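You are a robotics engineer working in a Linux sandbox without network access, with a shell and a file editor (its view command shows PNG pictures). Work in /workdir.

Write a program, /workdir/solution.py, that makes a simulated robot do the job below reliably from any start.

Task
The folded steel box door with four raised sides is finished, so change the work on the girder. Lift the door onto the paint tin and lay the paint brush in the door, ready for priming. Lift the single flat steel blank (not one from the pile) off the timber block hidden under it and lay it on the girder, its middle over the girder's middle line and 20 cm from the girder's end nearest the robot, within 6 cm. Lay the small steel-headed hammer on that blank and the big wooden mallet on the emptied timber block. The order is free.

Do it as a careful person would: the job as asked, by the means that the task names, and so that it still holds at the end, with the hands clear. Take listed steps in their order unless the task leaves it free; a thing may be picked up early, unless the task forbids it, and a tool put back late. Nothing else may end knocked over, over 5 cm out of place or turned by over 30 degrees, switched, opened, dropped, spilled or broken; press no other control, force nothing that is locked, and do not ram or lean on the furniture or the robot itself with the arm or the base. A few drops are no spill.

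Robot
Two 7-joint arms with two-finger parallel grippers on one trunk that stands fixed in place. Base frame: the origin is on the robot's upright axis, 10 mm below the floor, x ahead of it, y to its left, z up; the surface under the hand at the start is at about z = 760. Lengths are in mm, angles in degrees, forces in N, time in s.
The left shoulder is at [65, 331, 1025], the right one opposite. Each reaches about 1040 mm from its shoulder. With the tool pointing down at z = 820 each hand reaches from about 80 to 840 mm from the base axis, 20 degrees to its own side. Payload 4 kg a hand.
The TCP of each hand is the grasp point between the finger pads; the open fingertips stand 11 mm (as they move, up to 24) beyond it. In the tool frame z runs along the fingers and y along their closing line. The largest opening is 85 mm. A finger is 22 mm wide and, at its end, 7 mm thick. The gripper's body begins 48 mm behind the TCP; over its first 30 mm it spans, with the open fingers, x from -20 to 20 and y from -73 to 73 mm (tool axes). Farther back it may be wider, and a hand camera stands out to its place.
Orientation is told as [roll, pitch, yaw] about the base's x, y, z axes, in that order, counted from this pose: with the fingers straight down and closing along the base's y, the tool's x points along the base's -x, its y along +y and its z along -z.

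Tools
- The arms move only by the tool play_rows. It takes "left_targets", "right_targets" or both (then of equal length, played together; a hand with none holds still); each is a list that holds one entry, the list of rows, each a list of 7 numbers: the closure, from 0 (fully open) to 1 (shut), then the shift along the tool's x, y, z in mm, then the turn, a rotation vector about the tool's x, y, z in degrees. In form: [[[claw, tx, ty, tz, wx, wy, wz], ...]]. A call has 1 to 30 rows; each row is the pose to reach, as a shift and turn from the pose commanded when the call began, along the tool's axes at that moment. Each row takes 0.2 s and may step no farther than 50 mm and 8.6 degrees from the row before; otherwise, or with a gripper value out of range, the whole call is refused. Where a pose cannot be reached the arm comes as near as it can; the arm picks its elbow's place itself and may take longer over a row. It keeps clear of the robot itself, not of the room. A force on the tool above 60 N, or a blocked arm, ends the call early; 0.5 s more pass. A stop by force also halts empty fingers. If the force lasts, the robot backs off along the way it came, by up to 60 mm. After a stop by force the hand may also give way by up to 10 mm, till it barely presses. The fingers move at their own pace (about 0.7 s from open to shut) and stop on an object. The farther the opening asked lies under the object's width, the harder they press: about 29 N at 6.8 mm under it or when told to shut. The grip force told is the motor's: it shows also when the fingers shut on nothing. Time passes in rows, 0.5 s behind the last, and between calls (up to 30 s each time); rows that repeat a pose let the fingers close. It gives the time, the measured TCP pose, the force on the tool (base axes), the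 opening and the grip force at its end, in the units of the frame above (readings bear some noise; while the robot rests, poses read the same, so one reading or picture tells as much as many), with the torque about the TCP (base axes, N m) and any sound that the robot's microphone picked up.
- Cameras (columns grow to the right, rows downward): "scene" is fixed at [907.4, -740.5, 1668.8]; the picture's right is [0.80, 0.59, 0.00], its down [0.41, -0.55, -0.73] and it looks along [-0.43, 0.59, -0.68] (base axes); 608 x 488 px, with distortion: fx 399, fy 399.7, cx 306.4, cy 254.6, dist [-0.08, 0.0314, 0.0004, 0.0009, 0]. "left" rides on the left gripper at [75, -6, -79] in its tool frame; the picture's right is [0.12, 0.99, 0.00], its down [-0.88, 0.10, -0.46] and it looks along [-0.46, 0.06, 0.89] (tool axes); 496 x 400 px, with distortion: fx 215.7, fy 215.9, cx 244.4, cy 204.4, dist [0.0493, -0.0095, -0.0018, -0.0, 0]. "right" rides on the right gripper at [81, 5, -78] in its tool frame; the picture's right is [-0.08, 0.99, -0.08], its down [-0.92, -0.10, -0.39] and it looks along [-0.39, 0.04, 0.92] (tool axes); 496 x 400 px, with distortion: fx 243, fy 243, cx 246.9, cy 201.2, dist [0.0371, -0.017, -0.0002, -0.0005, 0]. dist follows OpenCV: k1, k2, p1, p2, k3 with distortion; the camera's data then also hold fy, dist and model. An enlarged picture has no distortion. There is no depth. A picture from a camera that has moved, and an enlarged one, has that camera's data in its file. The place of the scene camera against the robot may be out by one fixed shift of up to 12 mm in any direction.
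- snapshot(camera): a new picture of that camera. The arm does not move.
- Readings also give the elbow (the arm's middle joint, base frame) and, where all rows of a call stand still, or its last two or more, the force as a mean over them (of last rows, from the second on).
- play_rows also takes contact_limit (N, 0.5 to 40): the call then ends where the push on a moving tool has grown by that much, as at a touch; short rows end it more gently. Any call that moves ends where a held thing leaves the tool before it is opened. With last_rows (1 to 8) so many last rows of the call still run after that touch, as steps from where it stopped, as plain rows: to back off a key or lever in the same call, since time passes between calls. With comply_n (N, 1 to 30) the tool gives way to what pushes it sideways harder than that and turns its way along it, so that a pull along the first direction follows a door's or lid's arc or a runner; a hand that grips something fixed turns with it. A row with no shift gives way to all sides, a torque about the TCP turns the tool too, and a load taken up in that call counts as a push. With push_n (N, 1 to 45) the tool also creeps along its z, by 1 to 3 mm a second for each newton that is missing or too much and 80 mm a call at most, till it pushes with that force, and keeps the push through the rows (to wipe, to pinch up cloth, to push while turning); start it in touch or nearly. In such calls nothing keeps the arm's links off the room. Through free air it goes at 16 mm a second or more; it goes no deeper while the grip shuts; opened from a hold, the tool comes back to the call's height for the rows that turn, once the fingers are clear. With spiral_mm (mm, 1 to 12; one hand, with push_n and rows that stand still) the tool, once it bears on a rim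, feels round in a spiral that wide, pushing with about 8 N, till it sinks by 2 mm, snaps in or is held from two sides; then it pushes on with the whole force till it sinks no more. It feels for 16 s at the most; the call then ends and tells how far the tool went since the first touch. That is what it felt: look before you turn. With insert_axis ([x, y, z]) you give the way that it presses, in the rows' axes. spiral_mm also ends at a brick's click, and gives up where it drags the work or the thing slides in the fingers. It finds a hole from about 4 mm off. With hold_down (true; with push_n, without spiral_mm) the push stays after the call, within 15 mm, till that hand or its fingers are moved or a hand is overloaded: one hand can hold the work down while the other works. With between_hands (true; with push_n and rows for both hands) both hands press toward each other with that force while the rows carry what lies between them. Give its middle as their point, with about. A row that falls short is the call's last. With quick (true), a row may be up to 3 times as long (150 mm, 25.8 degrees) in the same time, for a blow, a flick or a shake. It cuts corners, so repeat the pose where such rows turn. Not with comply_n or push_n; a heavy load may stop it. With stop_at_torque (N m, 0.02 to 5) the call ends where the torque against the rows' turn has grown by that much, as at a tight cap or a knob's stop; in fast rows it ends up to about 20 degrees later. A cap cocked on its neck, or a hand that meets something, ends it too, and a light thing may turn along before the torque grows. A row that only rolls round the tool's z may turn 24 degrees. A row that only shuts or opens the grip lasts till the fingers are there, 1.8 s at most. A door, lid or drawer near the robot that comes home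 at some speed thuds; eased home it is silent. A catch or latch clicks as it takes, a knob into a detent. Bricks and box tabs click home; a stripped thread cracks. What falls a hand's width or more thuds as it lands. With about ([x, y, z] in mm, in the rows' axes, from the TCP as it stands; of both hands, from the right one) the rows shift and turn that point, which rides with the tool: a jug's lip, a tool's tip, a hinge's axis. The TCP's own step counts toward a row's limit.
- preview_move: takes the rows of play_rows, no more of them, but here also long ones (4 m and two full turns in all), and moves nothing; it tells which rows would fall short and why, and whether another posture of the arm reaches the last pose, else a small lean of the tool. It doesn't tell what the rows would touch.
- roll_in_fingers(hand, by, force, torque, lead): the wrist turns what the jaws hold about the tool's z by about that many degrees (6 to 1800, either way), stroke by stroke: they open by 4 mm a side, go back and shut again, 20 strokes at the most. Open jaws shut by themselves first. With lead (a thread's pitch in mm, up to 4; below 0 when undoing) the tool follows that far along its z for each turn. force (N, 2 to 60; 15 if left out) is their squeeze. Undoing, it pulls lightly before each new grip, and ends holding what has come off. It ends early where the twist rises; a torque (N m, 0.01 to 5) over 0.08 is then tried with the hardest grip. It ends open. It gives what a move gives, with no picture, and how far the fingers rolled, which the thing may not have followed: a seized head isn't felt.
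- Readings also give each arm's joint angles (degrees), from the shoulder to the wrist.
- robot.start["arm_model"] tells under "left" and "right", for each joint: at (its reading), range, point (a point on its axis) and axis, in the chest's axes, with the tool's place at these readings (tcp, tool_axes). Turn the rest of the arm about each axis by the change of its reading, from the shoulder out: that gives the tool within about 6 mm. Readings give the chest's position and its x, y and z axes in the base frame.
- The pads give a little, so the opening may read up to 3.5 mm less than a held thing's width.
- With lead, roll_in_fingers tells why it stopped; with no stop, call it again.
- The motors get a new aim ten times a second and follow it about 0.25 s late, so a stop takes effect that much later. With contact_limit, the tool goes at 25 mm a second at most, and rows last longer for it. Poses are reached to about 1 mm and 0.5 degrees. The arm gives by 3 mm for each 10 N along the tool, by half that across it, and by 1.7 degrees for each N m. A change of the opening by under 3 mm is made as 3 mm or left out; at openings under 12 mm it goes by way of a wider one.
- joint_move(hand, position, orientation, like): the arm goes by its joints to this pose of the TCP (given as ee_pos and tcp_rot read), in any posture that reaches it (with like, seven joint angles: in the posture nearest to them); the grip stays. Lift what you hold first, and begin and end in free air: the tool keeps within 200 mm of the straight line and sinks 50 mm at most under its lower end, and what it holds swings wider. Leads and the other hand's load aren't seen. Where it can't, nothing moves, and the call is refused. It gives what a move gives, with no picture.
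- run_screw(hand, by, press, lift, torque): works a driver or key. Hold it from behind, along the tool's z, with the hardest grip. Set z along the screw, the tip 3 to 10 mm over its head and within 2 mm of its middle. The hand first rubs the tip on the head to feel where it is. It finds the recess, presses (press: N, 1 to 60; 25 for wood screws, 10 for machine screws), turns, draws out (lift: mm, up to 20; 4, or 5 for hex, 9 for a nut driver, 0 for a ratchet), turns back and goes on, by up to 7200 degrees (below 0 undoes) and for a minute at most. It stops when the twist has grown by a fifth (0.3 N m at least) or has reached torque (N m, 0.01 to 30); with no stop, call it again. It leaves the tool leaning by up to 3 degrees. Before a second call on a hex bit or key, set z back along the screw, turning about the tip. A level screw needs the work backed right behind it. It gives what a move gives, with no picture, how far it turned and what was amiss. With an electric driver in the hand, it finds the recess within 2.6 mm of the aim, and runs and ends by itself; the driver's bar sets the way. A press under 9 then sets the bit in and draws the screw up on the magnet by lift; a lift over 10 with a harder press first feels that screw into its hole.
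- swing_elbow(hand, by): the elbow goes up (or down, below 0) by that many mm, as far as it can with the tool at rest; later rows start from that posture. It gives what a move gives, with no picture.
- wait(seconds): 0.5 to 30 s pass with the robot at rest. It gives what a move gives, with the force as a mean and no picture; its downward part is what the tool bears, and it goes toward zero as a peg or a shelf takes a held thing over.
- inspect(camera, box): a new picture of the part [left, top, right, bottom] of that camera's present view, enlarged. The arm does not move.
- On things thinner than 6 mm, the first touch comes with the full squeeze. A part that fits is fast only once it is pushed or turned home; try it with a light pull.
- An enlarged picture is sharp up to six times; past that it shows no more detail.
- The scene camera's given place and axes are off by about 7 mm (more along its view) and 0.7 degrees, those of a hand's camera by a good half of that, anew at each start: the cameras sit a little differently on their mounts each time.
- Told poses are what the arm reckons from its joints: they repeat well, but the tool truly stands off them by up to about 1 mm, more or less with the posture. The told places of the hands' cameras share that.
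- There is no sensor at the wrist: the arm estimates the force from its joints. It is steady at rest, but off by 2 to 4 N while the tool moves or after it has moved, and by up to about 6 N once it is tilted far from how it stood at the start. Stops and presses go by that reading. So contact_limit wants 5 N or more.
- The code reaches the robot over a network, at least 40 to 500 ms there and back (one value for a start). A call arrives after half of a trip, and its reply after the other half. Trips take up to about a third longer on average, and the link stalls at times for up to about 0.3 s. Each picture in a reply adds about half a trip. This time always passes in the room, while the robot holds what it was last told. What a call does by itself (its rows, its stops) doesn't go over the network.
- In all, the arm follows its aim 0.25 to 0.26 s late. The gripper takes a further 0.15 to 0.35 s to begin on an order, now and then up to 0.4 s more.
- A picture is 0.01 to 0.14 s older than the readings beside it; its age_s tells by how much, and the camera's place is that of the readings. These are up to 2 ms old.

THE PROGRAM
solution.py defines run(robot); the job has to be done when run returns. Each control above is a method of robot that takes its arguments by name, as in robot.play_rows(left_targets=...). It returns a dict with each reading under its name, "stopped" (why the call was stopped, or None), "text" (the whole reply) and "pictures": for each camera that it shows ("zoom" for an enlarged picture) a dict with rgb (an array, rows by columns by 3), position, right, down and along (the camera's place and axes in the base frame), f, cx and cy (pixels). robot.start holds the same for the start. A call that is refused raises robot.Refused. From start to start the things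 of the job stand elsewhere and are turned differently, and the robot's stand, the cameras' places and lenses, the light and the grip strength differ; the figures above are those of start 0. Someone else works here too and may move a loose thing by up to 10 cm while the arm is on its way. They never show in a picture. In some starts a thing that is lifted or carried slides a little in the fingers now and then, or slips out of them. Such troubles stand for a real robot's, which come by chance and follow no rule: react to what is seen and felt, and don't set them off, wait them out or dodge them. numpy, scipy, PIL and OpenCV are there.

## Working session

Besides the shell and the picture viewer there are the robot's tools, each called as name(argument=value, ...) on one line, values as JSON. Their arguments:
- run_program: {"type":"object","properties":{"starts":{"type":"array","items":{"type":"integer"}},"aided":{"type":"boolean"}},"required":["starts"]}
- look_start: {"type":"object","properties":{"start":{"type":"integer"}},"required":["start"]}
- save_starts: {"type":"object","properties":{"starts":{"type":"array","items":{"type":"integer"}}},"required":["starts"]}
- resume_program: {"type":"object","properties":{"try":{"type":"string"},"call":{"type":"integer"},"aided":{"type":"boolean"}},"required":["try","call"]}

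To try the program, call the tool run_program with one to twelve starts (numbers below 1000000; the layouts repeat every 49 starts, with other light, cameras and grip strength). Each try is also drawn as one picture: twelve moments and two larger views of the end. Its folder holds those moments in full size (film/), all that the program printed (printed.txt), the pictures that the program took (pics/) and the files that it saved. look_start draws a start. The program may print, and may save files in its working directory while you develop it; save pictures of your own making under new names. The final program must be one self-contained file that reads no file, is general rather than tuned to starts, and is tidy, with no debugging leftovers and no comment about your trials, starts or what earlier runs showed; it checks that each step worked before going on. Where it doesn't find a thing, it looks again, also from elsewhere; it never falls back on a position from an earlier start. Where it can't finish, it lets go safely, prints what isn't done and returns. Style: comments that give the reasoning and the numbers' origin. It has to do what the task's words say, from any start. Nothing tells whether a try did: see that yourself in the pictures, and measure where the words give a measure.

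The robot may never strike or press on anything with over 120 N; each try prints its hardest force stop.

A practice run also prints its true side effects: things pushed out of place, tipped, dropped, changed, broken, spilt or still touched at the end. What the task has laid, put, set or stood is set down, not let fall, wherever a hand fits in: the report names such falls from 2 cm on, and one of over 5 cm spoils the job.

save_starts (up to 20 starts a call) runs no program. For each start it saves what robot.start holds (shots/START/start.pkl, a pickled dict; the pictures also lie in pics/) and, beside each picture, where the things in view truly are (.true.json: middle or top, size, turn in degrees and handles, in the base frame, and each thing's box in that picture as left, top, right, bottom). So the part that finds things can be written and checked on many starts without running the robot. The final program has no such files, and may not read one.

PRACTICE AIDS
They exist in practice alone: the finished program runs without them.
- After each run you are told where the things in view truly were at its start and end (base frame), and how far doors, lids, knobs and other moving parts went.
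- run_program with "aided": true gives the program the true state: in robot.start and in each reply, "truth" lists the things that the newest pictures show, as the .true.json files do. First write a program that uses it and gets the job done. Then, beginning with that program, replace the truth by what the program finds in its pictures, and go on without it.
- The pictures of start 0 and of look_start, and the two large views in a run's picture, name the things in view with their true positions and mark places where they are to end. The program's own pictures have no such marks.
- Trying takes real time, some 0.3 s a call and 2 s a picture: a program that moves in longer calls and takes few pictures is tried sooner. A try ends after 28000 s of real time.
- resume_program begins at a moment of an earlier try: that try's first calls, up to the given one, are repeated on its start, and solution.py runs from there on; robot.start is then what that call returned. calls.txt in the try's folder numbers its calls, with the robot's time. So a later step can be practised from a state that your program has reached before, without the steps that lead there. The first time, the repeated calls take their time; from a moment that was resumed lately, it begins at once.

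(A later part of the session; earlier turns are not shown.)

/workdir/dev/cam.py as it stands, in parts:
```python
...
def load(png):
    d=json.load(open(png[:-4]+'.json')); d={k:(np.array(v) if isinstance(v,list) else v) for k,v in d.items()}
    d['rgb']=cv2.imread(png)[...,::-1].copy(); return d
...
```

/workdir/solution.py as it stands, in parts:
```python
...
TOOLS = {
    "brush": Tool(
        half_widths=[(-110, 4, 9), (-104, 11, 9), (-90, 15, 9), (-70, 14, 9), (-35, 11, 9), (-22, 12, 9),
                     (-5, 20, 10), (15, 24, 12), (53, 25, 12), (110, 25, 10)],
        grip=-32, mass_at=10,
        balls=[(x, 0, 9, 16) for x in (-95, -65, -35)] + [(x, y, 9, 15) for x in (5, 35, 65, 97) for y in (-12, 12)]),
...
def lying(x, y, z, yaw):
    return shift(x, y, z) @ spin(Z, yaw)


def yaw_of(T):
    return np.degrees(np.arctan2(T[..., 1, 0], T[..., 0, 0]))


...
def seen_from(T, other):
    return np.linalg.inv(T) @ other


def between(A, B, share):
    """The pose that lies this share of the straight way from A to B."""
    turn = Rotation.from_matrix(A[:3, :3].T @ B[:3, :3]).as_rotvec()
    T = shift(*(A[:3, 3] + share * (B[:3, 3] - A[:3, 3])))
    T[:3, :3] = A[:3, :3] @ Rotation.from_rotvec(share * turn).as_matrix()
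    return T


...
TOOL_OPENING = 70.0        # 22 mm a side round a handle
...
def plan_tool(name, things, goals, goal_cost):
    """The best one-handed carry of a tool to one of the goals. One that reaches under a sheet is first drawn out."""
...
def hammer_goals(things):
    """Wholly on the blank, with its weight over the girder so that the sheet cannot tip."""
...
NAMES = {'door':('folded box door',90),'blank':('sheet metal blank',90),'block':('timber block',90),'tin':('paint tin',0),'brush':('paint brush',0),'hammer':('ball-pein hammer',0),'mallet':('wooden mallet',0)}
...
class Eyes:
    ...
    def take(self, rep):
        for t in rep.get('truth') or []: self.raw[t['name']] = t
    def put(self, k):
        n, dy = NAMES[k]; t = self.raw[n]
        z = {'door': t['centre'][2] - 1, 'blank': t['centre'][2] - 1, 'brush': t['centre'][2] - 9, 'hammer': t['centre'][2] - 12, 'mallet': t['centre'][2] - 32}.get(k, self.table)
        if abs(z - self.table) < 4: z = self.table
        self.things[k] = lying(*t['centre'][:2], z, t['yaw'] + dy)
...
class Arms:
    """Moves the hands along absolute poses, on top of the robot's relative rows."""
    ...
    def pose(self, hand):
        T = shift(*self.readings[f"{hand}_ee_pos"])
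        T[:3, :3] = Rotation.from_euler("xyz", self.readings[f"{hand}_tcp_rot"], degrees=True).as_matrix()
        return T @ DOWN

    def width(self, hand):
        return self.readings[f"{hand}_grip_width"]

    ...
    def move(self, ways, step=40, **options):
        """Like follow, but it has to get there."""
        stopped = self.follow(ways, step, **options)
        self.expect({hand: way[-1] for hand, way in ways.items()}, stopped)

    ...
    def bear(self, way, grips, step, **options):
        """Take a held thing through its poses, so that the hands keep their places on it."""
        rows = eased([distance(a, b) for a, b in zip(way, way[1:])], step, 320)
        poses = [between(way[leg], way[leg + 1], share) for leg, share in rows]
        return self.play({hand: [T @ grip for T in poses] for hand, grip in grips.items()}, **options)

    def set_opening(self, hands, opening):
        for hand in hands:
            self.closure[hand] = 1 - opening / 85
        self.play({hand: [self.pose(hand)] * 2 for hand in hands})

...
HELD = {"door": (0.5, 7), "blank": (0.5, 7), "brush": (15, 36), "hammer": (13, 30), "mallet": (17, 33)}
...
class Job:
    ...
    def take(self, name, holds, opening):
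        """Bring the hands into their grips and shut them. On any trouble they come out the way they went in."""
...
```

```bash
cd /workdir && cat dev/p3_truth.py dev/cam.py dev/tab.py dev/dry.py dev/ed.py dev/moves.py dev/show.py dev/sheet.py mk.sh; ls runs/009_start42 runs/009_start42/* | head -80
```

```text
np.set_printoptions(precision=1, suppress=True, linewidth=200)
NAMES = {'door':('folded box door',90),'blank':('sheet metal blank',90),'block':('timber block',90),'tin':('paint tin',0),'brush':('paint brush',0),'hammer':('ball-pein hammer',0),'mallet':('wooden mallet',0)}
VERBOSE = True
LINES = []
def dbg(arms, tag, *hands):
    if not VERBOSE: return
    l = arms.readings
    extra = [h for h in hands if not isinstance(h, str)]
    for h in hands:
        if isinstance(h, str):
            print(file=open('dbg.txt', 'a'), *[f"  {tag} t={l['t']:.0f} {h[0]} F={np.round(l[h+'_wrist_force']).astype(int).tolist()} T={l[h+'_ft_torque']} w={l[h+'_grip_width']} g={l[h+'_finger_force']:.0f}" + (f" q={[int(x) for x in l[h+'_joint angles']]}" if tag in('hover','end','hop') else ''), *[np.round(e).astype(int).tolist() for e in extra]])
import pickle
class Eyes:
    def __init__(self, arms):
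        self.arms = arms; self.things = {}; self.raw = {}; self.log = []; self.table = NOMINAL_TABLE
        self.take(arms.robot.start)
        self.table = self.raw['steel girder']['foot_top_z'][0]
        for k in NAMES: self.put(k)
        self.things['girder'] = self.things['door'] @ shift(-170, 0, -177)
        for h in HANDS: self.note('start', h, arms.robot.start)
        self.note('start', 'scene', arms.robot.start)
    def note(self, tag, h, rep):
        pic = dict(rep['pictures'][h]); pic['rgb'] = cv2.imencode('.png', pic['rgb'])[1]
        self.log.append(dict(tag=tag, hand=h, pic=pic, poses={k: self.arms.pose(k) for k in HANDS}, widths={k: self.arms.width(k) for k in HANDS},
                             raw={k: v for k, v in self.raw.items() if 'moves' not in v}, girder=self.things['girder']))
        pickle.dump(self.log, open('log.pkl', 'wb'))
    def snap(self, tag, h):
        rep = self.arms.robot.snapshot(camera=h); self.take(rep); self.note(tag, h, rep)
    def survey(self):
        for hand in ('right', 'left'):
            self.arms.rest('left' if hand == 'right' else 'right', NOMINAL_TABLE)
            self.arms.closure[hand] = 0
            for (x, y, h), *rest in SURVEY[hand]:
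                self.arms.travel(hand, looking((x, y, NOMINAL_TABLE + h), *rest), NOMINAL_TABLE)
                self.snap('survey', hand)
        for k in NAMES: self.put(k)
    def take(self, rep):
        for t in rep.get('truth') or []: self.raw[t['name']] = t
    def put(self, k):
        n, dy = NAMES[k]; t = self.raw[n]
        z = {'door': t['centre'][2] - 1, 'blank': t['centre'][2] - 1, 'brush': t['centre'][2] - 9, 'hammer': t['centre'][2] - 12, 'mallet': t['centre'][2] - 32}.get(k, self.table)
        if abs(z - self.table) < 4: z = self.table
        self.things[k] = lying(*t['centre'][:2], z, t['yaw'] + dy)
    def views(self, name, n=2):
        earlier = []
        target = (self.things[name] @ [0, 0, {'girder': 177, 'block': 177, 'tin': 158}.get(name, 10), 1])[:3]
        for i in range(n):
            hand, pose = fresh_view(target, self.table, obstacles(self.things, name), earlier, {h: self.arms.pose(h) for h in HANDS})
            self.arms.rest('left' if hand == 'right' else 'right', self.table)
            self.arms.travel(hand, pose, self.table)
            self.snap('find ' + name, hand); earlier.append(carried(pose, [CAMERA])[0])
    def find(self, name):
        self.views(name)
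        self.put(name); print('   tilt', self.raw[NAMES[name][0]]['tilt'])
        if name == 'door': self.views('girder')
        if name == 'blank': self.views('block')
    def confirm(self, name, hands):
        old = dict(self.things)
        for h in hands: self.snap('confirm ' + name, h)
        self.put(name)
        return distance(old[name], self.things[name])[0] < 5
import numpy as np, cv2, json, pickle
def load(png):
    d=json.load(open(png[:-4]+'.json')); d={k:(np.array(v) if isinstance(v,list) else v) for k,v in d.items()}
    d['rgb']=cv2.imread(png)[...,::-1].copy(); return d
def project(c,P):
    Q=np.asarray(P,float)-c['position']; z=Q@c['along']; x=Q@c['right']/z; y=Q@c['down']/z
    if 'dist' in c:
        k1,k2,p1,p2,k3=c['dist']; r=x*x+y*y; f=1+r*(k1+r*(k2+r*k3))
        x,y=x*f+2*p1*x*y+p2*(r+2*x*x), y*f+p1*(r+2*y*y)+2*p2*x*y
    return np.stack([c['f']*x+c['cx'],c.get('fy',c['f'])*y+c['cy']],-1)
def rect(c,o,yaw,hx,hy,s):
    a=np.radians(yaw); ex=np.array([np.cos(a),np.sin(a),0]); ey=np.array([-np.sin(a),np.cos(a),0])
    u=np.arange(-hx,hx+1e-6,s); v=np.arange(-hy,hy+1e-6,s)
    P=np.array(o)+u[:,None,None]*ex+v[None,:,None]*ey
    m=project(c,P).astype(np.float32)
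    return cv2.remap(c['rgb'],m[...,0],m[...,1],cv2.INTER_CUBIC)
import json,pickle,numpy as np
def truth(s):
    d={}
    for c in ['scene','left','right']:
        for t in json.load(open(f'shots/{s}/pics/000_{c}.true.json'))['things']:
            d.setdefault(t['name'],t)
    return d
if __name__=='__main__':
  names=['folded box door','sheet metal blank','timber block','steel girder','paint tin','paint brush','ball-pein hammer','wooden mallet']
  alln=set()
  for s in range(49):
    d=truth(s); alln|=set(d)
    o=f'{s:2d} '
    for n in names:
        t=d.get(n)
        if t is None: o+=' --- |'; continue
        o+='%4d %4d %4d|'%(t['centre'][0],t['centre'][1],t['yaw'])
    print(o, d['steel girder']['foot_top_z'])
  print(alln)
  for n in names:
    print(n,set((tuple(truth(s)[n]['size']),truth(s)[n]['tilt']) for s in range(49) if n in truth(s)))
"""dry run of planning + transits with a fake robot"""
import sys,pickle,os; sys.path.insert(0,'dev')
exec(open('solution.py').read())
from tab import truth
VERBOSE=False
class Fake:
    Refused=ZeroDivisionError
    def __init__(s,n):
        s.start=pickle.load(open(f'shots/{n}/start.pkl','rb')); s.start['truth']=list(truth(n).values()); s.r=dict(s.start,stopped=None); s.hops=0
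    def setp(s,h,T,q=None):
        s.r=dict(s.r); s.r[h+'_ee_pos']=T[:3,3]; s.r[h+'_tcp_rot']=Rotation.from_matrix((T@DOWN)[:3,:3]).as_euler('xyz',degrees=True)
        if q is None:
            c=np.concatenate([both_wrists(arm_posture(h,T,w)[0]) for w in (0,-30,30)]); q=c[np.abs(c-s.r[h+'_joint angles']).sum(-1).argmin()]
        s.r[h+'_joint angles']=q
    def joint_move(s,hand,position,orientation,like):
        T=shift(*position); T[:3,:3]=Rotation.from_euler('xyz',orientation,degrees=True).as_matrix(); s.setp(hand,T@DOWN,like); s.hops+=1; return s.r
    def play_rows(s,**k):
        for h in HANDS:
            if h+'_targets' in k:
                T0=s.arms.pose(h)
                for row in k[h+'_targets'][0][::-3][::-1]:
                    T=shift(*row[1:4]); T[:3,:3]=Rotation.from_rotvec(row[4:],degrees=True).as_matrix(); s.setp(h,T0@T)
        return s.r
Eyes.snap=lambda *a:None; Eyes.note=lambda *a:None; Eyes.confirm=lambda *a:True; Job.holding=lambda *a:True
def find(self,name):
    self.views(name)
    if name=='door': self.views('girder')
    if name=='blank': self.views('block')
Eyes.find=find
jw=Arms.joint_way; LOW=[]
def joint_way(self,hand,goal,floor):
    way,poses=jw(self,hand,goal,floor); LOW.append(balls_clearance(poses,hand_balls(85),[Solid(shift(),(2000,2000),0,0,floor)]+OWN_BODY[:1]).min()); return way,poses
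Arms.joint_way=joint_way
ini=Arms.__init__
def init(self,r): ini(self,r); r.arms=self
Arms.__init__=init
import io,contextlib
for n in [int(a) for a in sys.argv[1:]]:
    f=Fake(n); LOW.clear(); o=io.StringIO()
    with contextlib.redirect_stdout(o): run(f)
    print(n,'; '.join(l.replace('room ','').replace('left','L').replace('right','R') for l in o.getvalue().splitlines() if 'off goal' not in l),'| hops',f.hops,'of',len(LOW),'low %.0f'%min(LOW),flush=True)
def sub(p,*pairs):
    s=open(p).read()
    for a,b in pairs:
        assert a in s,(p,a)
        s=s.replace(a,b)
    open(p,'w').write(s)
def cut(p,a,b,new):
    s=open(p).read(); i=s.index(a); j=s.index(b,i) if b else len(s)
    open(p,'w').write(s[:i]+new+s[j:])
import pickle,sys,numpy as np
for d in sys.argv[1:]:
    L=pickle.load(open(d+'/log.pkl','rb')); last={}
    snaps=[l.split() for l in open(d+'/calls.txt') if 'snapshot' in l or 'inspect' in l]
    print(d)
    for i,e in enumerate(L):
        for n,t in e['raw'].items():
            c=np.array(t['centre'])
            if n in last and np.linalg.norm(c-last[n])>3: print('  ',i,snaps[i-3][:2],e['tag'],e['hand'],n,last[n],c,t['yaw'])
            last[n]=c
import sys,cv2,numpy as np
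sys.path.insert(0,'dev'); from sheet import *
cols=int(sys.argv[1]); sc=float(sys.argv[2]); fs=sys.argv[3:]
save('v/sheet.png',sheet([cv2.imread(f)[...,::-1] for f in fs],cols,sc,[f.split('/')[1][:3]+'/'+f.split('/')[-1][:-4] for f in fs]))
import sys, pickle, numpy as np, cv2
def sheet(ims, cols, scale=1, labels=None):
    h=max(i.shape[0] for i in ims); w=max(i.shape[1] for i in ims)
    rows=(len(ims)+cols-1)//cols
    o=np.zeros((rows*h,cols*w,3),np.uint8)
    for k,i in enumerate(ims):
        i=i.copy()
        if labels: cv2.putText(i,str(labels[k]),(5,20),0,0.6,(255,255,0),2)
        o[k//cols*h:k//cols*h+i.shape[0],k%cols*w:k%cols*w+i.shape[1]]=i
    if scale!=1: o=cv2.resize(o,None,fx=scale,fy=scale,interpolation=cv2.INTER_CUBIC if scale>1 else cv2.INTER_AREA)
    return o
def save(p,im): cv2.imwrite(p,im[...,::-1])
if __name__=='__main__':
    cam=sys.argv[1]; ss=[int(x) for x in sys.argv[4:]]
    ims=[pickle.load(open(f'shots/{s}/start.pkl','rb'))['pictures'][cam]['rgb'] for s in ss]
    save('v/sheet.png',sheet(ims,int(sys.argv[2]),float(sys.argv[3]),ss))
#!/bin/bash
cd /workdir
if [ "$1" = truth ]; then cat src/p1_base.py src/p2_plan.py src/p2b_tools.py src/p3a_views.py dev/p3_truth.py src/p4_arms.py src/p5_job.py > solution.py
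else cat src/p*.py > solution.py; fi
python -c "import ast;ast.parse(open('solution.py').read())" && wc -l solution.py
runs/009_start42/calls.txt
runs/009_start42/dbg.txt
runs/009_start42/film.png
runs/009_start42/log.pkl
runs/009_start42/printed.txt
runs/009_start42/solution.py

runs/009_start42:
calls.txt
dbg.txt
film
film.png
log.pkl
pics
printed.txt
solution.py

runs/009_start42/film:
00_0s.png
01_24s.png
02_46s.png
03_76s.png
04_99s.png
05_119s.png
06_155s.png
07_189s.png
08_225s.png
09_291s.png
10_342s.png
11_404s.png

runs/009_start42/pics:
000_left.json
000_left.png
000_right.json
000_right.png
000_scene.json
000_scene.png
004_right.json
004_right.png
007_right.json
007_right.png
009_right.json
009_right.png
012_right.json
012_right.png
015_right.json
015_right.png
019_left.json
019_left.png
021_left.json
021_left.png
024_left.json
024_left.png
027_left.json
027_left.png
030_left.json
030_left.png
038_left.json
038_left.png
039_right.json
039_right.png
041_left.json
041_left.png
042_right.json
042_right.png
047_right.json
047_right.png
050_right.json
050_right.png
063_right.json
063_right.png
066_right.json
066_right.png
068_right.json
068_right.png
070_right.json
070_right.png
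081_left.json
081_left.png
```

```bash
cd /workdir && tail -32 runs/009_start42/dbg.txt; cat runs/009_start42/printed.txt | cut -c1-300 | tail -30; sed -n 108,135p runs/009_start42/calls.txt | cut -c1-200; ls runs/009_start42/pics | grep png | tail -12
```

```text
  hop t=229 r F=[2, 0, -1] T=[0.02, 0.33, -0.09] w=34.0 g=0 q=[60, 13, 1, 80, 12, 104, 35] [60, 13, 0, 81, 13, 105, 35]
  hover t=231 r F=[-1, -2, 1] T=[0.14, 0.12, 0.22] w=34.0 g=0 q=[59, 16, 0, 96, 12, 86, 30] [60, 16, 0, 96, 12, 87, 31]
  in t=244 r F=[0, 0, 0] T=[-0.03, 0.3, 0.36] w=70.0 g=0
  shut t=246 r F=[1, 1, 3] T=[-0.16, 0.24, 0.26] w=22.9 g=34
  leg t=252 r F=[1, -2, -2] T=[0.2, 0.26, 0.02] w=22.9 g=34
  leg t=257 r F=[1, 1, -1] T=[-0.21, 0.3, 0.08] w=22.9 g=34
  leg t=259 r F=[0, 2, -1] T=[-0.27, 0.11, 0.34] w=22.9 g=34
  down stopped in row 25 (r [np.float64(1.2)] t=264 r F=[0, 0, 2] T=[-0.05, 0.12, 0.17] w=22.9 g=34
  hop t=275 r F=[1, 0, -3] T=[0.0, 0.38, -0.09] w=70.0 g=0 q=[-15, 24, 0, 47, -7, 98, 34] [-16, 24, 0, 48, -7, 98, 34]
  hop t=278 r F=[1, 0, 0] T=[0.23, 0.05, 0.21] w=70.0 g=0 q=[-38, 0, 2, 96, -34, 67, 71] [-41, 1, 0, 97, -34, 67, 70]
  hop t=291 r F=[2, -1, -2] T=[0.07, 0.32, 0.26] w=70.0 g=0 q=[-36, -2, 0, 94, -5, 77, -151] [-36, -2, 0, 95, -5, 77, -152]
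  hover t=292 r F=[0, 0, 0] T=[-0.06, 0.09, 0.26] w=70.0 g=0 q=[-35, 1, 0, 111, -6, 57, -149] [-36, 1, 0, 111, -6, 58, -150]
  in t=304 r F=[0, 0, 0] T=[0.11, 0.01, 0.2] w=70.0 g=0
  shut t=306 r F=[1, 0, 0] T=[-0.09, 0.07, 0.12] w=20.9 g=34
  leg t=315 r F=[1, 0, -5] T=[-0.15, -0.03, 0.08] w=20.9 g=34
  leg t=325 r F=[2, -3, -3] T=[-0.1, 0.23, -0.14] w=17.3 g=33
  leg t=327 r F=[-3, -3, 5] T=[0.01, 0.02, 0.23] w=16.0 g=34
  down stopped in row 5 (ri [np.float64(37.4)] t=329 r F=[-4, -2, 1] T=[0.01, 0.04, 0.36] w=16.0 g=34
  hop t=338 r F=[-1, 0, -3] T=[0.1, -0.05, 0.1] w=70.7 g=0 q=[27, 27, 0, 38, 2, 102, -7] [28, 27, 0, 39, 2, 102, -8]
  hop t=342 r F=[0, 0, -1] T=[0.18, -0.07, 0.36] w=70.7 g=0 q=[42, -18, 0, 124, 32, 33, -43] [44, -19, 0, 124, 33, 33, -45]
  hop t=348 r F=[1, 1, -1] T=[0.0, 0.43, 0.24] w=70.7 g=0 q=[-24, 1, 11, 86, 0, 91, 35] [-35, 2, 0, 86, 0, 92, 35]
  hop t=351 l F=[0, 0, 0] T=[-0.05, 0.11, -0.21] w=34.0 g=0 q=[32, -5, -4, 96, 0, 88, 53] [38, -6, 0, 97, 0, 89, 52]
  hover t=353 l F=[2, -1, 0] T=[-0.06, 0.25, -0.04] w=34.0 g=0 q=[31, -2, -5, 113, 0, 69, 53] [38, -3, 0, 114, 0, 69, 52]
  in t=366 l F=[1, 0, 1] T=[-0.35, 0.3, 0.02] w=70.0 g=0
  shut t=367 l F=[3, 0, 3] T=[-0.16, 0.61, -0.15] w=26.5 g=34
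  leg t=374 l F=[1, -2, -7] T=[0.33, 0.04, -0.16] w=26.5 g=34
  leg t=379 l F=[2, 1, -6] T=[-0.38, 0.58, -0.02] w=26.5 g=34
  leg t=381 l F=[-2, 0, 4] T=[-0.18, -0.06, -0.08] w=26.5 g=34
  down None [np.float64(-9.8)] t=388 l F=[1, -1, 8] T=[-0.04, 0.21, 0.0] w=26.5 g=34
  hop t=398 l F=[0, 0, 0] T=[-0.17, -0.05, -0.17] w=70.0 g=0 q=[2, -7, 0, 83, 0, 91, -2] [2, -7, 0, 84, 1, 91, -2]
  hop t=400 l F=[0, 0, 0] T=[-0.23, -0.22, -0.09] w=70.0 g=0 q=[22, -41, 0, 117, 13, 70, -22] [23, -41, 0, 118, 14, 70, -24]
  hop t=404 l F=[1, 1, 2] T=[-0.33, 0.02, -0.13] w=70.0 g=0 q=[-30, 2, 4, 85, 0, 92, 35] [-35, 2, 0, 86, 0, 92, 35]
door room 54 left right
   tilt 0
door off goal [ 1.  0. -1.] 0
blank room 4 left right
   tilt 0
blank off goal [ 3. -1.  0.] 0
brush room 36 right
   tilt 0
brush off goal [-0.  1.  0.] 1
hammer room 37 right
   tilt 128
hammer off goal [  78. -121.  -31.] 83
mallet room 40 left
   tilt 9
mallet off goal [-1.  0.  0.] 0
108 275.5 s snapshot
109 278.4 s joint_move
110 278.5 s snapshot
111 290.6 s joint_move
112 292.2 s play_rows
113 293.1 s play_rows
114 293.2 s snapshot
115 301.5 s play_rows
116 301.5 s snapshot
117 304.3 s play_rows
118 306.3 s play_rows
119 313.6 s play_rows
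120 314.9 s play_rows
121 321.5 s play_rows
122 325.1 s play_rows
123 325.1 s snapshot
124 327.1 s play_rows
125 328.6 s play_rows
126 330.9 s play_rows
127 332.4 s play_rows
128 333.6 s play_rows
129 335.5 s play_rows
130 337.6 s joint_move
131 337.7 s snapshot
132 342.2 s joint_move
133 342.3 s snapshot
134 347.7 s joint_move
135 351.4 s joint_move
136_right.png
138_right.png
143_right.png
145_right.png
154_right.png
162_right.png
165_right.png
170_left.png
173_left.png
178_left.png
187_left.png
189_left.png
```

```bash
cd /workdir && R=runs/009_start42; ls $R/pics | grep png | tr '\n' ' '; python dev/show.py 3 1 $R/film/09_291s.png $R/film/10_342s.png $R/pics/143_right.png $R/pics/145_right.png $R/pics/154_right.png $R/pics/162_right.png; python dev/moves.py $R | tail -12
```

```text
000_left.png 000_right.png 000_scene.png 004_right.png 007_right.png 009_right.png 012_right.png 015_right.png 019_left.png 021_left.png 024_left.png 027_left.png 030_left.png 038_left.png 039_right.png 041_left.png 042_right.png 047_right.png 050_right.png 063_right.png 066_right.png 068_right.png 070_right.png 081_left.png 082_right.png 104_right.png 107_right.png 110_left.png 112_left.png 118_right.png 121_right.png 127_right.png 136_right.png 138_right.png 143_right.png 145_right.png 154_right.png 162_right.png 165_right.png 170_left.png 173_left.png 178_left.png 187_left.png 189_left.png    18 ['38', '91.7'] over door right folded box door [604. -61. 971.] [ 630. -416.  967.] -105.0
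   19 ['48', '116.0'] find door right folded box door [ 630. -416.  967.] [ 631. -417.  906.] -106.0
   25 ['81', '205.7'] find blank right sheet metal blank [506. 319. 925.] [609. -47. 925.] -105.0
   31 ['100', '256.6'] over brush right paint brush [ 276. -155.  756.] [ 632. -417. 1030.] -90.0
   32 ['108', '275.5'] find brush right paint brush [ 632. -417. 1030.] [ 632. -417.  915.] -90.0
   36 ['123', '325.1'] over hammer right folded box door [ 631. -417.  906.] [ 661. -432.  906.] -121.0
   36 ['123', '325.1'] over hammer right paint brush [ 632. -417.  915.] [ 662. -432.  915.] -105.0
   36 ['123', '325.1'] over hammer right sheet metal blank [609. -47. 925.] [664.  98. 866.] -80.0
   36 ['123', '325.1'] over hammer right ball-pein hammer [ 293. -506.  759.] [ 604.  -66. 1015.] 176.0
   37 ['131', '337.7'] find hammer right ball-pein hammer [ 604.  -66. 1015.] [524.  60. 906.] -97.0
   41 ['145', '379.2'] over mallet left wooden mallet [275. 228. 779.] [ 453.  320. 1091.] -1.0
   42 ['153', '397.8'] find mallet left wooden mallet [ 453.  320. 1091.] [438. 319. 948.] 0.0
```

View /workdir/v/sheet.png

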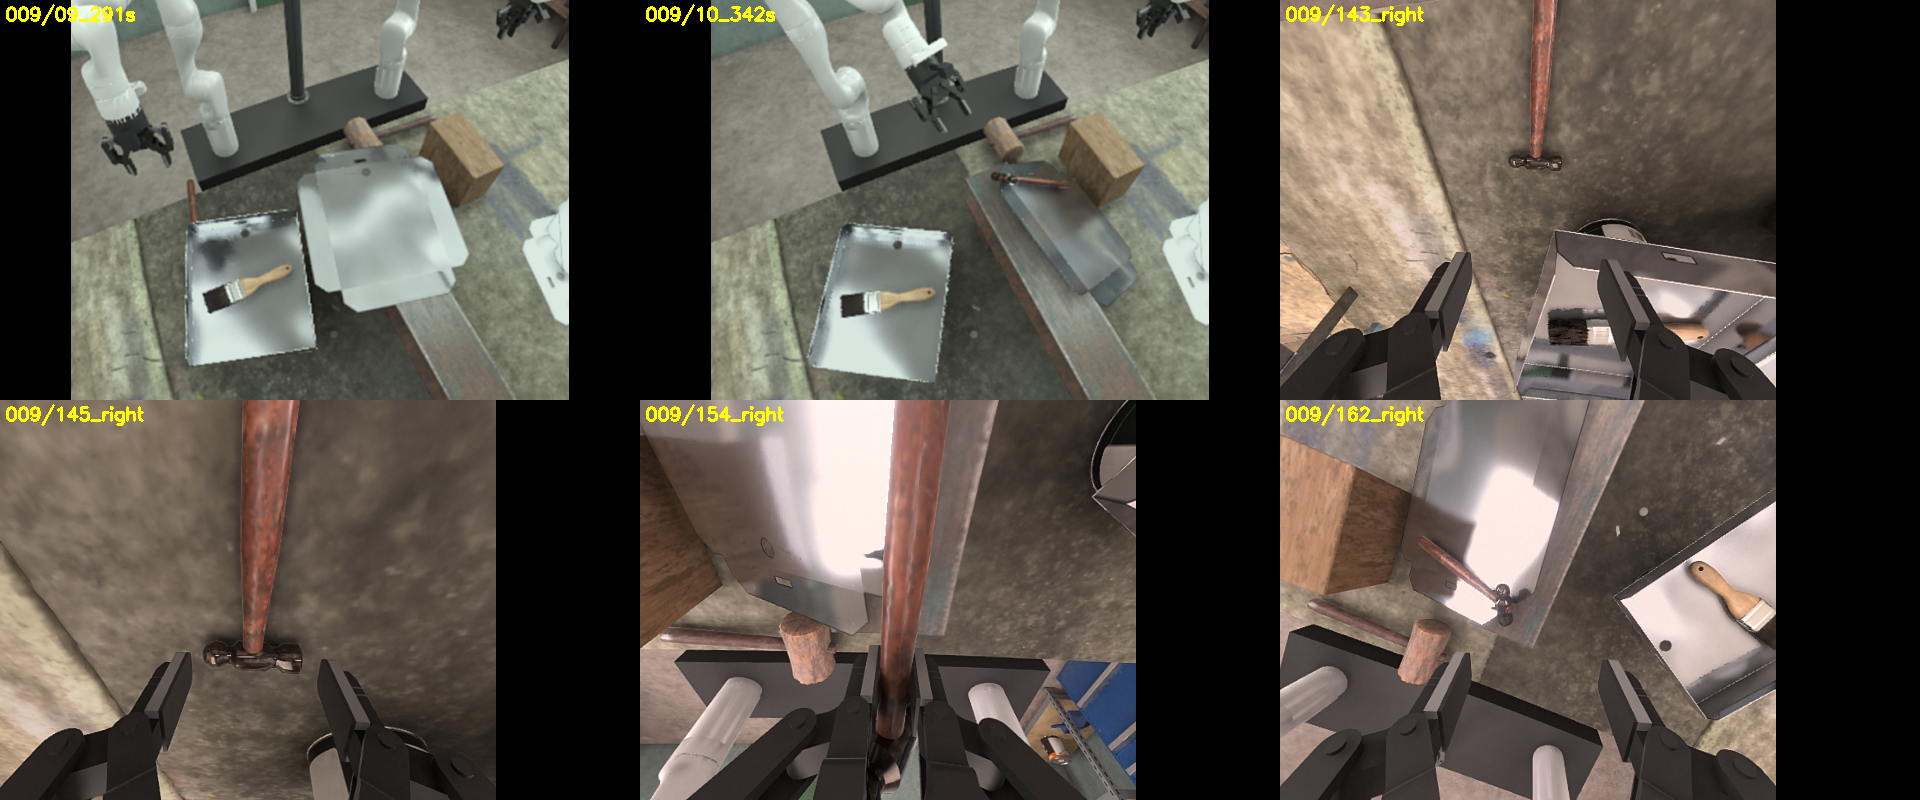

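```bash
cd /workdir && ./mk.sh truth && cat >> solution.py <<'EOF'


def run(robot):
    import pickle
    st = pickle.load(open('/workdir/shots/42/start.pkl','rb')) if False else None
    arms = Arms(robot); arms.closure['right'] = 1
    raw = {}
    def upd():
        for c in ('scene',):
            for t in robot.snapshot(camera=c).get('truth') or []: raw[t['name']] = t
        print('t', arms.readings['t'], np.round(arms.pose('right')[:3,3]), arms.width('right'), np.round(arms.readings['right_elbow']), *[(n[:6], raw[n]['centre'], raw[n]['yaw'], raw[n]['tilt']) for n in ('ball-pein hammer','folded box door','sheet metal blank')])
    upd()
    table = raw['steel girder']['foot_top_z'][0]
    things = {}
    for k,(n,dy) in NAMES.items():
        if n not in raw: continue
        t = raw[n]
        z = {'door': t['centre'][2] - 1, 'blank': t['centre'][2] - 1, 'brush': t['centre'][2] - 9}.get(k, table)
        things[k] = lying(*t['centre'][:2], z, t['yaw'] + dy)
    things['girder'] = np.array(GIRDER); things.setdefault('tin', lying(631,-417,table,0))
    carry = plan_tool('hammer', things, *hammer_goals(things)); way = carry.way
    print(carry.room, [(T[:3,3].round().tolist(), round(yaw_of(T))) for T in way])
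    grips = {'right': seen_from(way[0], arms.pose('right'))}
    print(grips)
    pts = [way[0], way[1], way[2]] + [between(way[2], way[3], s) for s in (0.4,0.55,0.7,0.85,1)]
    for a,b in zip(pts, pts[1:]):
        arms.bear([a,b], grips, 10); upd()
    for i in range(3, len(way)-3, 2):
        arms.bear(way[i:i+3], grips, 25); upd()
EOF
python - <<'EOF'
import pickle
L=pickle.load(open('/workdir/runs/009_start42/log.pkl','rb'))
open('/workdir/solution.py','a').write('\nGIRDER='+repr(L[0]['girder'].round(4).tolist())+'\n')
EOF
```

```text
1078 solution.py
```

resume_program(try="009_start42", call=118, aided=true)

```text
start 42: the program ran to its end; ended at 336 s after 27 calls; force stops 0; side effects: hammer is still touched; picture: runs/010_start42/film.png
truly, at the start (base frame, mm): folded box door middle [604.0, -61.0, 925.0], turned -90.0 degrees; paint tin middle [630.0, -399.0, 827.0], turned 115.0 degrees; paint brush middle [276.0, -155.0, 756.0], turned -87.0 degrees; sheet metal blank middle [506.0, 319.0, 925.0], turned -90.0 degrees; steel girder middle [1239.0, -60.0, 836.0], turned -90.0 degrees; ball-pein hammer middle [293.0, -506.0, 759.0], turned -9.0 degrees; wooden mallet middle [275.0, 228.0, 779.0], turned -90.0 degrees; timber block middle [506.0, 319.0, 836.0], turned -90.0 degrees; right side flange of the seventh blank middle [505.0, 157.0, 925.0], turned to 0.0 degrees (shut 0.0, open 90.0); right side hem of the seventh blank middle [505.0, 128.0, 925.0], turned to 0.0 degrees (shut 0.0, open 90.0); left side hem of the folded box door middle [605.0, 76.0, 966.0], turned to 172.0 degrees (shut 0.0, open 90.0); lock end hem of the folded box door middle [436.0, -61.0, 966.0], turned to 172.0 degrees (shut 0.0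, open 90.0); left side flange of the folded box door middle [605.0, 77.0, 948.0], turned to 90.0 degrees (shut 0.0, open 90.0); lock end flange of the folded box door middle [435.0, -61.0, 948.0], turned to 90.0 degrees (shut 0.0, open 90.0); right side hem of the folded box door middle [604.0, -199.0, 966.0], turned to 172.0 degrees (shut 0.0, open 90.0); lock end flange of the seventh blank middle [314.0, 319.0, 925.0], turned to 0.0 degrees (shut 0.0, open 90.0)
truly, at the end (base frame, mm): folded box door middle [660.0, -431.0, 906.0], turned -120.0 degrees; paint tin middle [630.0, -399.0, 827.0], turned 115.0 degrees; paint brush middle [661.0, -431.0, 915.0], turned -105.0 degrees; sheet metal blank middle [653.0, 100.0, 862.0], turned -90.0 degrees; steel girder middle [1239.0, -60.0, 836.0], turned -90.0 degrees; ball-pein hammer middle [597.0, -66.0, 1003.0], turned 175.0 degrees; wooden mallet middle [275.0, 228.0, 779.0], turned -90.0 degrees; timber block middle [505.0, 320.0, 836.0], turned -90.0 degrees; right side hem of the seventh blank middle [654.0, -55.0, 973.0], turned to -0.0 degrees (shut 0.0, open 90.0); right side flange of the seventh blank middle [654.0, -31.0, 956.0], turned to -0.0 degrees (shut 0.0, open 90.0); lock end flange of the seventh blank middle [461.0, 99.0, 862.0], turned to -0.0 degrees (shut 0.0, open 90.0); lock end hem of the seventh blank middle [432.0, 98.0, 862.0], turned to -0.0 degrees (shut 0.0, open 90.0); lock end hem of the folded box door middle [515.0, -346.0, 947.0], turned to 172.0 degrees (shut 0.0, open 90.0); lock end flange of the folded box door middle [514.0, -346.0, 929.0], turned to 90.0 degrees (shut 0.0, open 90.0); left side hem of the folded box door middle [730.0, -313.0, 947.0], turned to 172.0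 degrees (shut 0.0, open 90.0); left side flange of the folded box door middle [730.0, -312.0, 929.0], turned to 90.0 degrees (shut 0.0, open 90.0)
truly, parts that move: right side flange of the seventh blank turns from 0 (shut) to 90 (open) degrees: 0 at the start, 0 to 0 on the way, -0 at the end; right side hem of the seventh blank turns from 0 (shut) to 90 (open) degrees: 0 at the start, 0 to 0 on the way, -0 at the end; left side hem of the folded box door turns from 0 (shut) to 90 (open) degrees: 172 at the start, 172 to 172 on the way, 172 at the end; lock end hem of the folded box door turns from 0 (shut) to 90 (open) degrees: 172 at the start, 172 to 172 on the way, 172 at the end; left side flange of the folded box door turns from 0 (shut) to 90 (open) degrees: 90 at the start, 90 to 90 on the way, 90 at the end; lock end flange of the folded box door turns from 0 (shut) to 90 (open) degrees: 90 at the start, 90 to 90 on the way, 90 at the end; right side hem of the folded box door turns from 0 (shut) to 90 (open) degrees: 172 at the start, 172 to 172 on the way, 172 at the end; lock end flange of the seventh blank turns from 0 (shut) to 90 (open) degrees: 0 at the start, 0 to 0 on the way, -0 at the end
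8.7],
       [ 0. ,  0. ,  0. ,  1. ]])}
t 307.8 [ 372. -518.  788.] 20.9 [ 219. -470. 1389.] ('ball-p', [293.0, -505.0, 765.0], -9.0, 5) ('folded', [631.0, -417.0, 906.0], -106.0, 0) ('sheet ', [609.0, -47.0, 925.0], -105.0, 0)
t 309.6 [ 332. -512.  786.] 20.9 [ 196. -479. 1394.] ('ball-p', [253.0, -499.0, 762.0], -9.0, 6) ('folded', [631.0, -417.0, 906.0], -106.0, 0) ('sheet ', [609.0, -47.0, 925.0], -105.0, 0)
t 312.9 [ 332. -512.  892.] 20.9 [ 113. -385. 1439.] ('ball-p', [274.0, -503.0, 825.0], -9.0, 44) ('folded', [631.0, -417.0, 906.0], -106.0, 0) ('sheet ', [609.0, -47.0, 925.0], -105.0, 0)
t 314.8 [ 332. -513.  932.] 20.9 [  85. -359. 1444.] ('ball-p', [281.0, -504.0, 857.0], -9.0, 52) ('folded', [631.0, -417.0, 906.0], -106.0, 0) ('sheet ', [609.0, -47.0, 925.0], -105.0, 0)
t 316.6 [ 332. -512.  972.] 20.9 [  64. -341. 1445.] ('ball-p', [283.0, -503.0, 896.0], -10.0, 54) ('folded', [631.0, -417.0, 906.0], -106.0, 0) ('sheet ', [609.0, -47.0, 925.0], -105.0, 0)
t 318.5 [ 332. -512. 1011.] 20.9 [  48. -327. 1445.] ('ball-p', [283.0, -503.0, 935.0], -10.0, 54) ('folded', [631.0, -417.0, 906.0], -106.0, 0) ('sheet ', [609.0, -47.0, 925.0], -105.0, 0)
t 320.3 [ 332. -512. 1050.] 20.9 [  36. -316. 1445.] ('ball-p', [283.0, -504.0, 974.0], -10.0, 54) ('folded', [631.0, -417.0, 906.0], -106.0, 0) ('sheet ', [609.0, -47.0, 925.0], -105.0, 0)
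t 322.9 [ 364. -439. 1051.] 20.9 [  42. -325. 1445.] ('ball-p', [318.0, -457.0, 975.0], 21.0, 54) ('folded', [631.0, -417.0, 906.0], -106.0, 0) ('sheet ', [609.0, -47.0, 925.0], -105.0, 0)
t 325.6 [ 395. -363. 1050.] 20.9 [  67. -339. 1445.] ('ball-p', [366.0, -403.0, 974.0], 54.0, 54) ('folded', [631.0, -417.0, 906.0], -106.0, 0) ('sheet ', [609.0, -47.0, 925.0], -105.0, 0)
t 328.2 [ 427. -289. 1051.] 20.9 [ 122. -357. 1440.] ('ball-p', [423.0, -338.0, 975.0], 84.0, 54) ('folded', [631.0, -417.0, 906.0], -106.0, 0) ('sheet ', [609.0, -47.0, 925.0], -105.0, 0)
t 330.9 [ 460. -213. 1050.] 20.9 [ 198. -365. 1421.] ('ball-p', [482.0, -257.0, 974.0], 116.0, 54) ('folded', [649.0, -425.0, 906.0], -112.0, 0) ('sheet ', [609.0, -47.0, 925.0], -105.0, 0)
t 333.5 [ 492. -139. 1052.] 20.9 [ 280. -334. 1383.] ('ball-p', [535.0, -170.0, 979.0], 142.0, 51) ('folded', [660.0, -431.0, 906.0], -120.0, 0) ('sheet ', [628.0, 4.0, 925.0], -102.0, 0)
t 336.3 [ 522.  -62. 1050.] 17.3 [ 349. -266. 1324.] ('ball-p', [597.0, -66.0, 1003.0], 175.0, 70) ('folded', [660.0, -431.0, 906.0], -120.0, 0) ('sheet ', [653.0, 100.0, 862.0], -90.0, 35)
```

```bash
cd /workdir && cat > dev/hang.py <<'EOF'
import pickle,sys,numpy as np
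np.set_printoptions(precision=1,suppress=True,linewidth=200)
N={'brush':'paint brush','hammer':'ball-pein hammer','mallet':'wooden mallet'}
for d in sys.argv[1:]:
    L=pickle.load(open(d+'/log.pkl','rb'))
    for e in L:
        if e['tag'].startswith('over') and e['tag'][5:] in N:
            t=e['raw'][N[e['tag'][5:]]]; T=e['poses'][e['hand']]
            print(d,e['tag'],'tilt',t['tilt'],'size',t['size'],'rel',np.array(t['centre'])-T[:3,3],'z',T[:3,2],'w',e['widths'][e['hand']])
EOF
python dev/hang.py runs/008_* runs/009_*; grep -h -A1 "shut.* w=\(1[5-9]\|2[0-9]\)" runs/00[789]*/dbg.txt | grep -v '^--' | cut -c1-100; python -c "
import json
for t in json.load(open('shots/0/pics/000_scene.true.json'))['things']:
    if t['name'] in ('ball-pein hammer','wooden mallet','paint brush'): print(t)"
```

```text
runs/009_start29 over brush tilt 0 size [220.0, 51.0, 17.0] rel [-20.7  -5.4 -19. ] z [ 0.5  0.1 -0.8] w 26.0
runs/009_start29 over hammer tilt 48 size [276.0, 85.0, 26.0] rel [  2.2  54.  -69.5] z [-0.  -0.2 -1. ] w 20.7
runs/009_start29 over hammer tilt 25 size [276.0, 85.0, 26.0] rel [ 77.1  -2.1 -46. ] z [ 0.2 -0.  -1. ] w 20.7
runs/009_start29 over mallet tilt 41 size [360.0, 145.0, 84.0] rel [49.2 -2.5 31.5] z [-0.  0. -1.] w 26.4
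runs/009_start42 over brush tilt 1 size [220.0, 51.0, 17.0] rel [ -0.5 -38.4 -22.4] z [-0.  -0.4 -0.9] w 22.9
runs/009_start42 over hammer tilt 64 size [276.0, 85.0, 26.0] rel [ 81.3  -3.9 -36.5] z [-0.2 -0.  -1. ] w 17.3
runs/009_start42 over mallet tilt 40 size [360.0, 145.0, 84.0] rel [-49.8   0.5  30.9] z [ 0. -0. -1.] w 26.5
  shut t=443 r F=[-1, 2, 3] T=[-0.22, -0.09, -0.31] w=26.0 g=28
  leg t=450 r F=[-2, 1, 0] T=[-0.22, -0.09, -0.37] w=20.8 g=28
  shut t=529 l F=[-1, 0, 0] T=[0.16, -0.11, 0.22] w=20.8 g=28
  leg t=538 l F=[-1, 0, -4] T=[0.18, -0.07, 0.17] w=20.8 g=28
  shut t=604 l F=[0, 1, 0] T=[-0.1, 0.09, 0.09] w=26.5 g=27
  leg t=611 l F=[-1, -1, -8] T=[0.37, 0.0, 0.05] w=26.5 g=28
  shut t=648 l F=[-2, 1, 0] T=[0.06, -0.09, 0.0] w=26.5 g=28
  leg t=652 l F=[0, 0, -9] T=[0.0, 0.16, 0.0] w=26.5 g=28
  shut t=205 r F=[2, -2, 1] T=[0.3, 0.17, 0.03] w=20.6 g=32
  leg t=211 r F=[1, -3, -3] T=[0.18, 0.13, -0.1] w=20.6 g=32
  shut t=493 r F=[1, -2, -2] T=[0.14, 0.1, -0.06] w=26.9 g=32
  leg t=500 r F=[-1, -1, 0] T=[0.09, -0.07, -0.06] w=26.9 g=32
  shut t=197 r F=[0, -1, 0] T=[0.26, -0.01, -0.16] w=27.6 g=35
  leg t=204 r F=[-1, 0, -2] T=[0.0, -0.09, -0.18] w=27.6 g=35
  shut t=275 l F=[-1, 3, 1] T=[-0.09, -0.17, -0.01] w=20.4 g=35
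  leg t=282 l F=[-1, 2, -2] T=[0.06, -0.25, -0.1] w=20.4 g=35
  shut t=514 r F=[0, -1, -2] T=[0.34, -0.19, 0.0] w=26.4 g=34
  leg t=521 r F=[0, 0, -2] T=[0.0, 0.13, -0.03] w=26.4 g=35
  shut t=583 l F=[1, 0, 1] T=[-0.07, 0.16, 0.07] w=21.3 g=35
  leg t=590 l F=[-1, 1, -2] T=[0.0, -0.35, 0.0] w=21.3 g=35
  shut t=206 r F=[-1, 0, 1] T=[0.25, 0.07, 0.19] w=21.2 g=34
  leg t=213 r F=[0, -1, -3] T=[0.33, -0.07, 0.11] w=20.8 g=34
  shut t=535 l F=[-1, 1, 1] T=[-0.28, 0.01, 0.02] w=21.2 g=34
  leg t=542 l F=[0, 2, -3] T=[-0.26, 0.0, 0.02] w=20.8 g=34
  shut t=596 l F=[-2, 1, 3] T=[-0.36, 0.15, -0.16] w=26.4 g=34
  leg t=603 l F=[1, 0, -7] T=[-0.01, 0.16, -0.11] w=26.4 g=34
  shut t=638 l F=[-1, -1, 1] T=[-0.12, -0.18, -0.16] w=26.4 g=34
  leg t=641 l F=[-1, 1, -8] T=[-0.15, 0.17, -0.05] w=26.4 g=34
  shut t=297 r F=[-2, 2, 2] T=[-0.44, -0.3, -0.17] w=27.2 g=29
  leg t=299 r F=[-2, 0, 1] T=[-0.1, -0.28, -0.22] w=0.0 g=22
  shut t=98 r F=[0, 1, -1] T=[0.02, -0.16, -0.02] w=26.0 g=35
  leg t=104 r F=[3, 2, -1] T=[-0.14, 0.29, -0.23] w=26.0 g=35
  shut t=159 r F=[1, 3, 0] T=[-0.31, 0.0, 0.13] w=21.3 g=35
  leg t=166 r F=[1, 2, -4] T=[-0.22, 0.08, -0.06] w=20.7 g=34
  shut t=409 l F=[1, -1, -1] T=[0.36, -0.01, -0.18] w=21.3 g=35
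  leg t=415 l F=[1, 0, -4] T=[0.08, 0.06, -0.22] w=20.7 g=35
  shut t=468 l F=[0, 1, -2] T=[-0.22, -0.03, -0.23] w=26.4 g=35
  leg t=475 l F=[-1, -1, -9] T=[0.3, -0.28, -0.17] w=26.4 g=34
  shut t=246 r F=[1, 1, 3] T=[-0.16, 0.24, 0.26] w=22.9 g=34
  leg t=252 r F=[1, -2, -2] T=[0.2, 0.26, 0.02] w=22.9 g=34
  shut t=306 r F=[1, 0, 0] T=[-0.09, 0.07, 0.12] w=20.9 g=34
  leg t=315 r F=[1, 0, -5] T=[-0.15, -0.03, 0.08] w=20.9 g=34
  shut t=367 l F=[3, 0, 3] T=[-0.16, 0.61, -0.15] w=26.5 g=34
  leg t=374 l F=[1, -2, -7] T=[0.33, 0.04, -0.16] w=26.5 g=34
{'name': 'paint brush', 'centre': [317.0, 219.0, 768.0], 'size': [220.0, 51.0, 17.0], 'yaw': -92.0, 'tilt': 0, 'foot_top_z': [759.0, 776.0], 'handles': [[320.0, 283.0, 767.0]], 'box': [308, 205, 352, 240]}
{'name': 'ball-pein hammer', 'centre': [446.0, -400.0, 771.0], 'size': [276.0, 85.0, 26.0], 'yaw': 103.0, 'tilt': 1, 'foot_top_z': [757.0, 785.0], 'box': [205, 315, 276, 411]}
{'name': 'wooden mallet', 'centre': [353.0, 553.0, 791.0], 'size': [360.0, 145.0, 84.0], 'yaw': -104.0, 'tilt': 5, 'foot_top_z': [734.0, 849.0], 'box': [344, 169, 386, 204]}
```

```bash
cd /workdir
python dev/tab.py | sed -n 1,8p; ./mk.sh truth && cat >> solution.py <<'EOF'


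def run(robot):
    job = Job(robot); arms = job.arms; eyes = job.eyes
    def upd(name):
        eyes.take(robot.snapshot(camera=hand)); t = eyes.raw[NAMES[name][0]]; return t
    for name, xs in (('hammer', (66, 50, 34, 18)), ('mallet', (64,)), ('brush', (-32, 30))):
        for x in xs:
            TOOLS[name] = TOOLS[name]._replace(grip=x)
            carry = plan_tool(name, job.things, job.things[name][None], np.zeros(1))
            hand = list(carry.holds)[0]; way = carry.way
            HELD['brush'] = (10, 60)
            try: job.take(name, carry.holds, 80 if x == 30 else TOOL_OPENING)
            except Setback as e:
                print(name, x, e); upd(name); eyes.put(name); continue
            grips = {hand: seen_from(way[0], arms.pose(hand))}
            s = arms.bear(way[:4], grips, 10); t = upd(name)
            print(name, x, 'room %.0f' % carry.room, s, 'w', arms.width(hand), 'g', arms.readings[hand + '_finger_force'], 'tilt', t['tilt'], 'dz', t['centre'][2] - way[3][2, 3], 'z', grips[hand][:3, 2], 'x', grips[hand][:3, 0])
            arms.bear(way[3::-1], grips, 10)
            arms.set_opening([hand], TOOL_OPENING)
            arms.move({hand: carry.holds[hand].approach[::-1]}, 20)
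            t = upd(name); eyes.put(name); print('   back', seen_from(way[0], job.things[name])[:3, 3])
EOF
```

```text
 0  687  143  -87| 567  517  -87| 567  517  -87|1321  179  -87| 786 -303  175| 317  219  -92| 446 -400  103| 353  553 -104| [759.0, 936.0]
 1  844   13  -90| 745  393  -90| 745  393  -90|1479   15  -90| 802 -573  -40| 447   41 -125| 500 -452  125| 407  431  -72| [741.0, 918.0]
 2  624  -62  -96| 565  326  -96| 565  326  -96|1256 -126  -96| 715 -453  170| 274  -88   79| 460 -447   68| 327  260  -96| [760.0, 937.0]
 3  670  228  -84| 534  596  -84| 534  596  -84|1302  294  -84| 791 -246   35| 409   36   82| 442 -231   50| 268  442  -75| [754.0, 931.0]
 4  756  -63  -92| 668  319  -92| 668  319  -92|1391  -79  -92| 769 -494   -3| 368 -140  115| 417 -490 -146| 291  238  -93| [747.0, 924.0]
 5  667   -1  -93| 585  383  -93| 585  383  -93|1301  -28  -93| 816 -435  122| 377    5 -165| 456 -297 -135| 350  315  -93| [758.0, 935.0]
 6  657  231  -88| 543  607  -88| 543  607  -88|1291  258  -88| 654 -298   19| 306  226  151| 298 -394   76| 333  507  -96| [759.0, 936.0]
 7  730  -57  -91| 636  324  -91| 636  324  -91|1365  -63  -91| 775 -558 -165| 422 -166   97| 280 -228  -84| 347  123 -148| [746.0, 923.0]
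1078 solution.py
```

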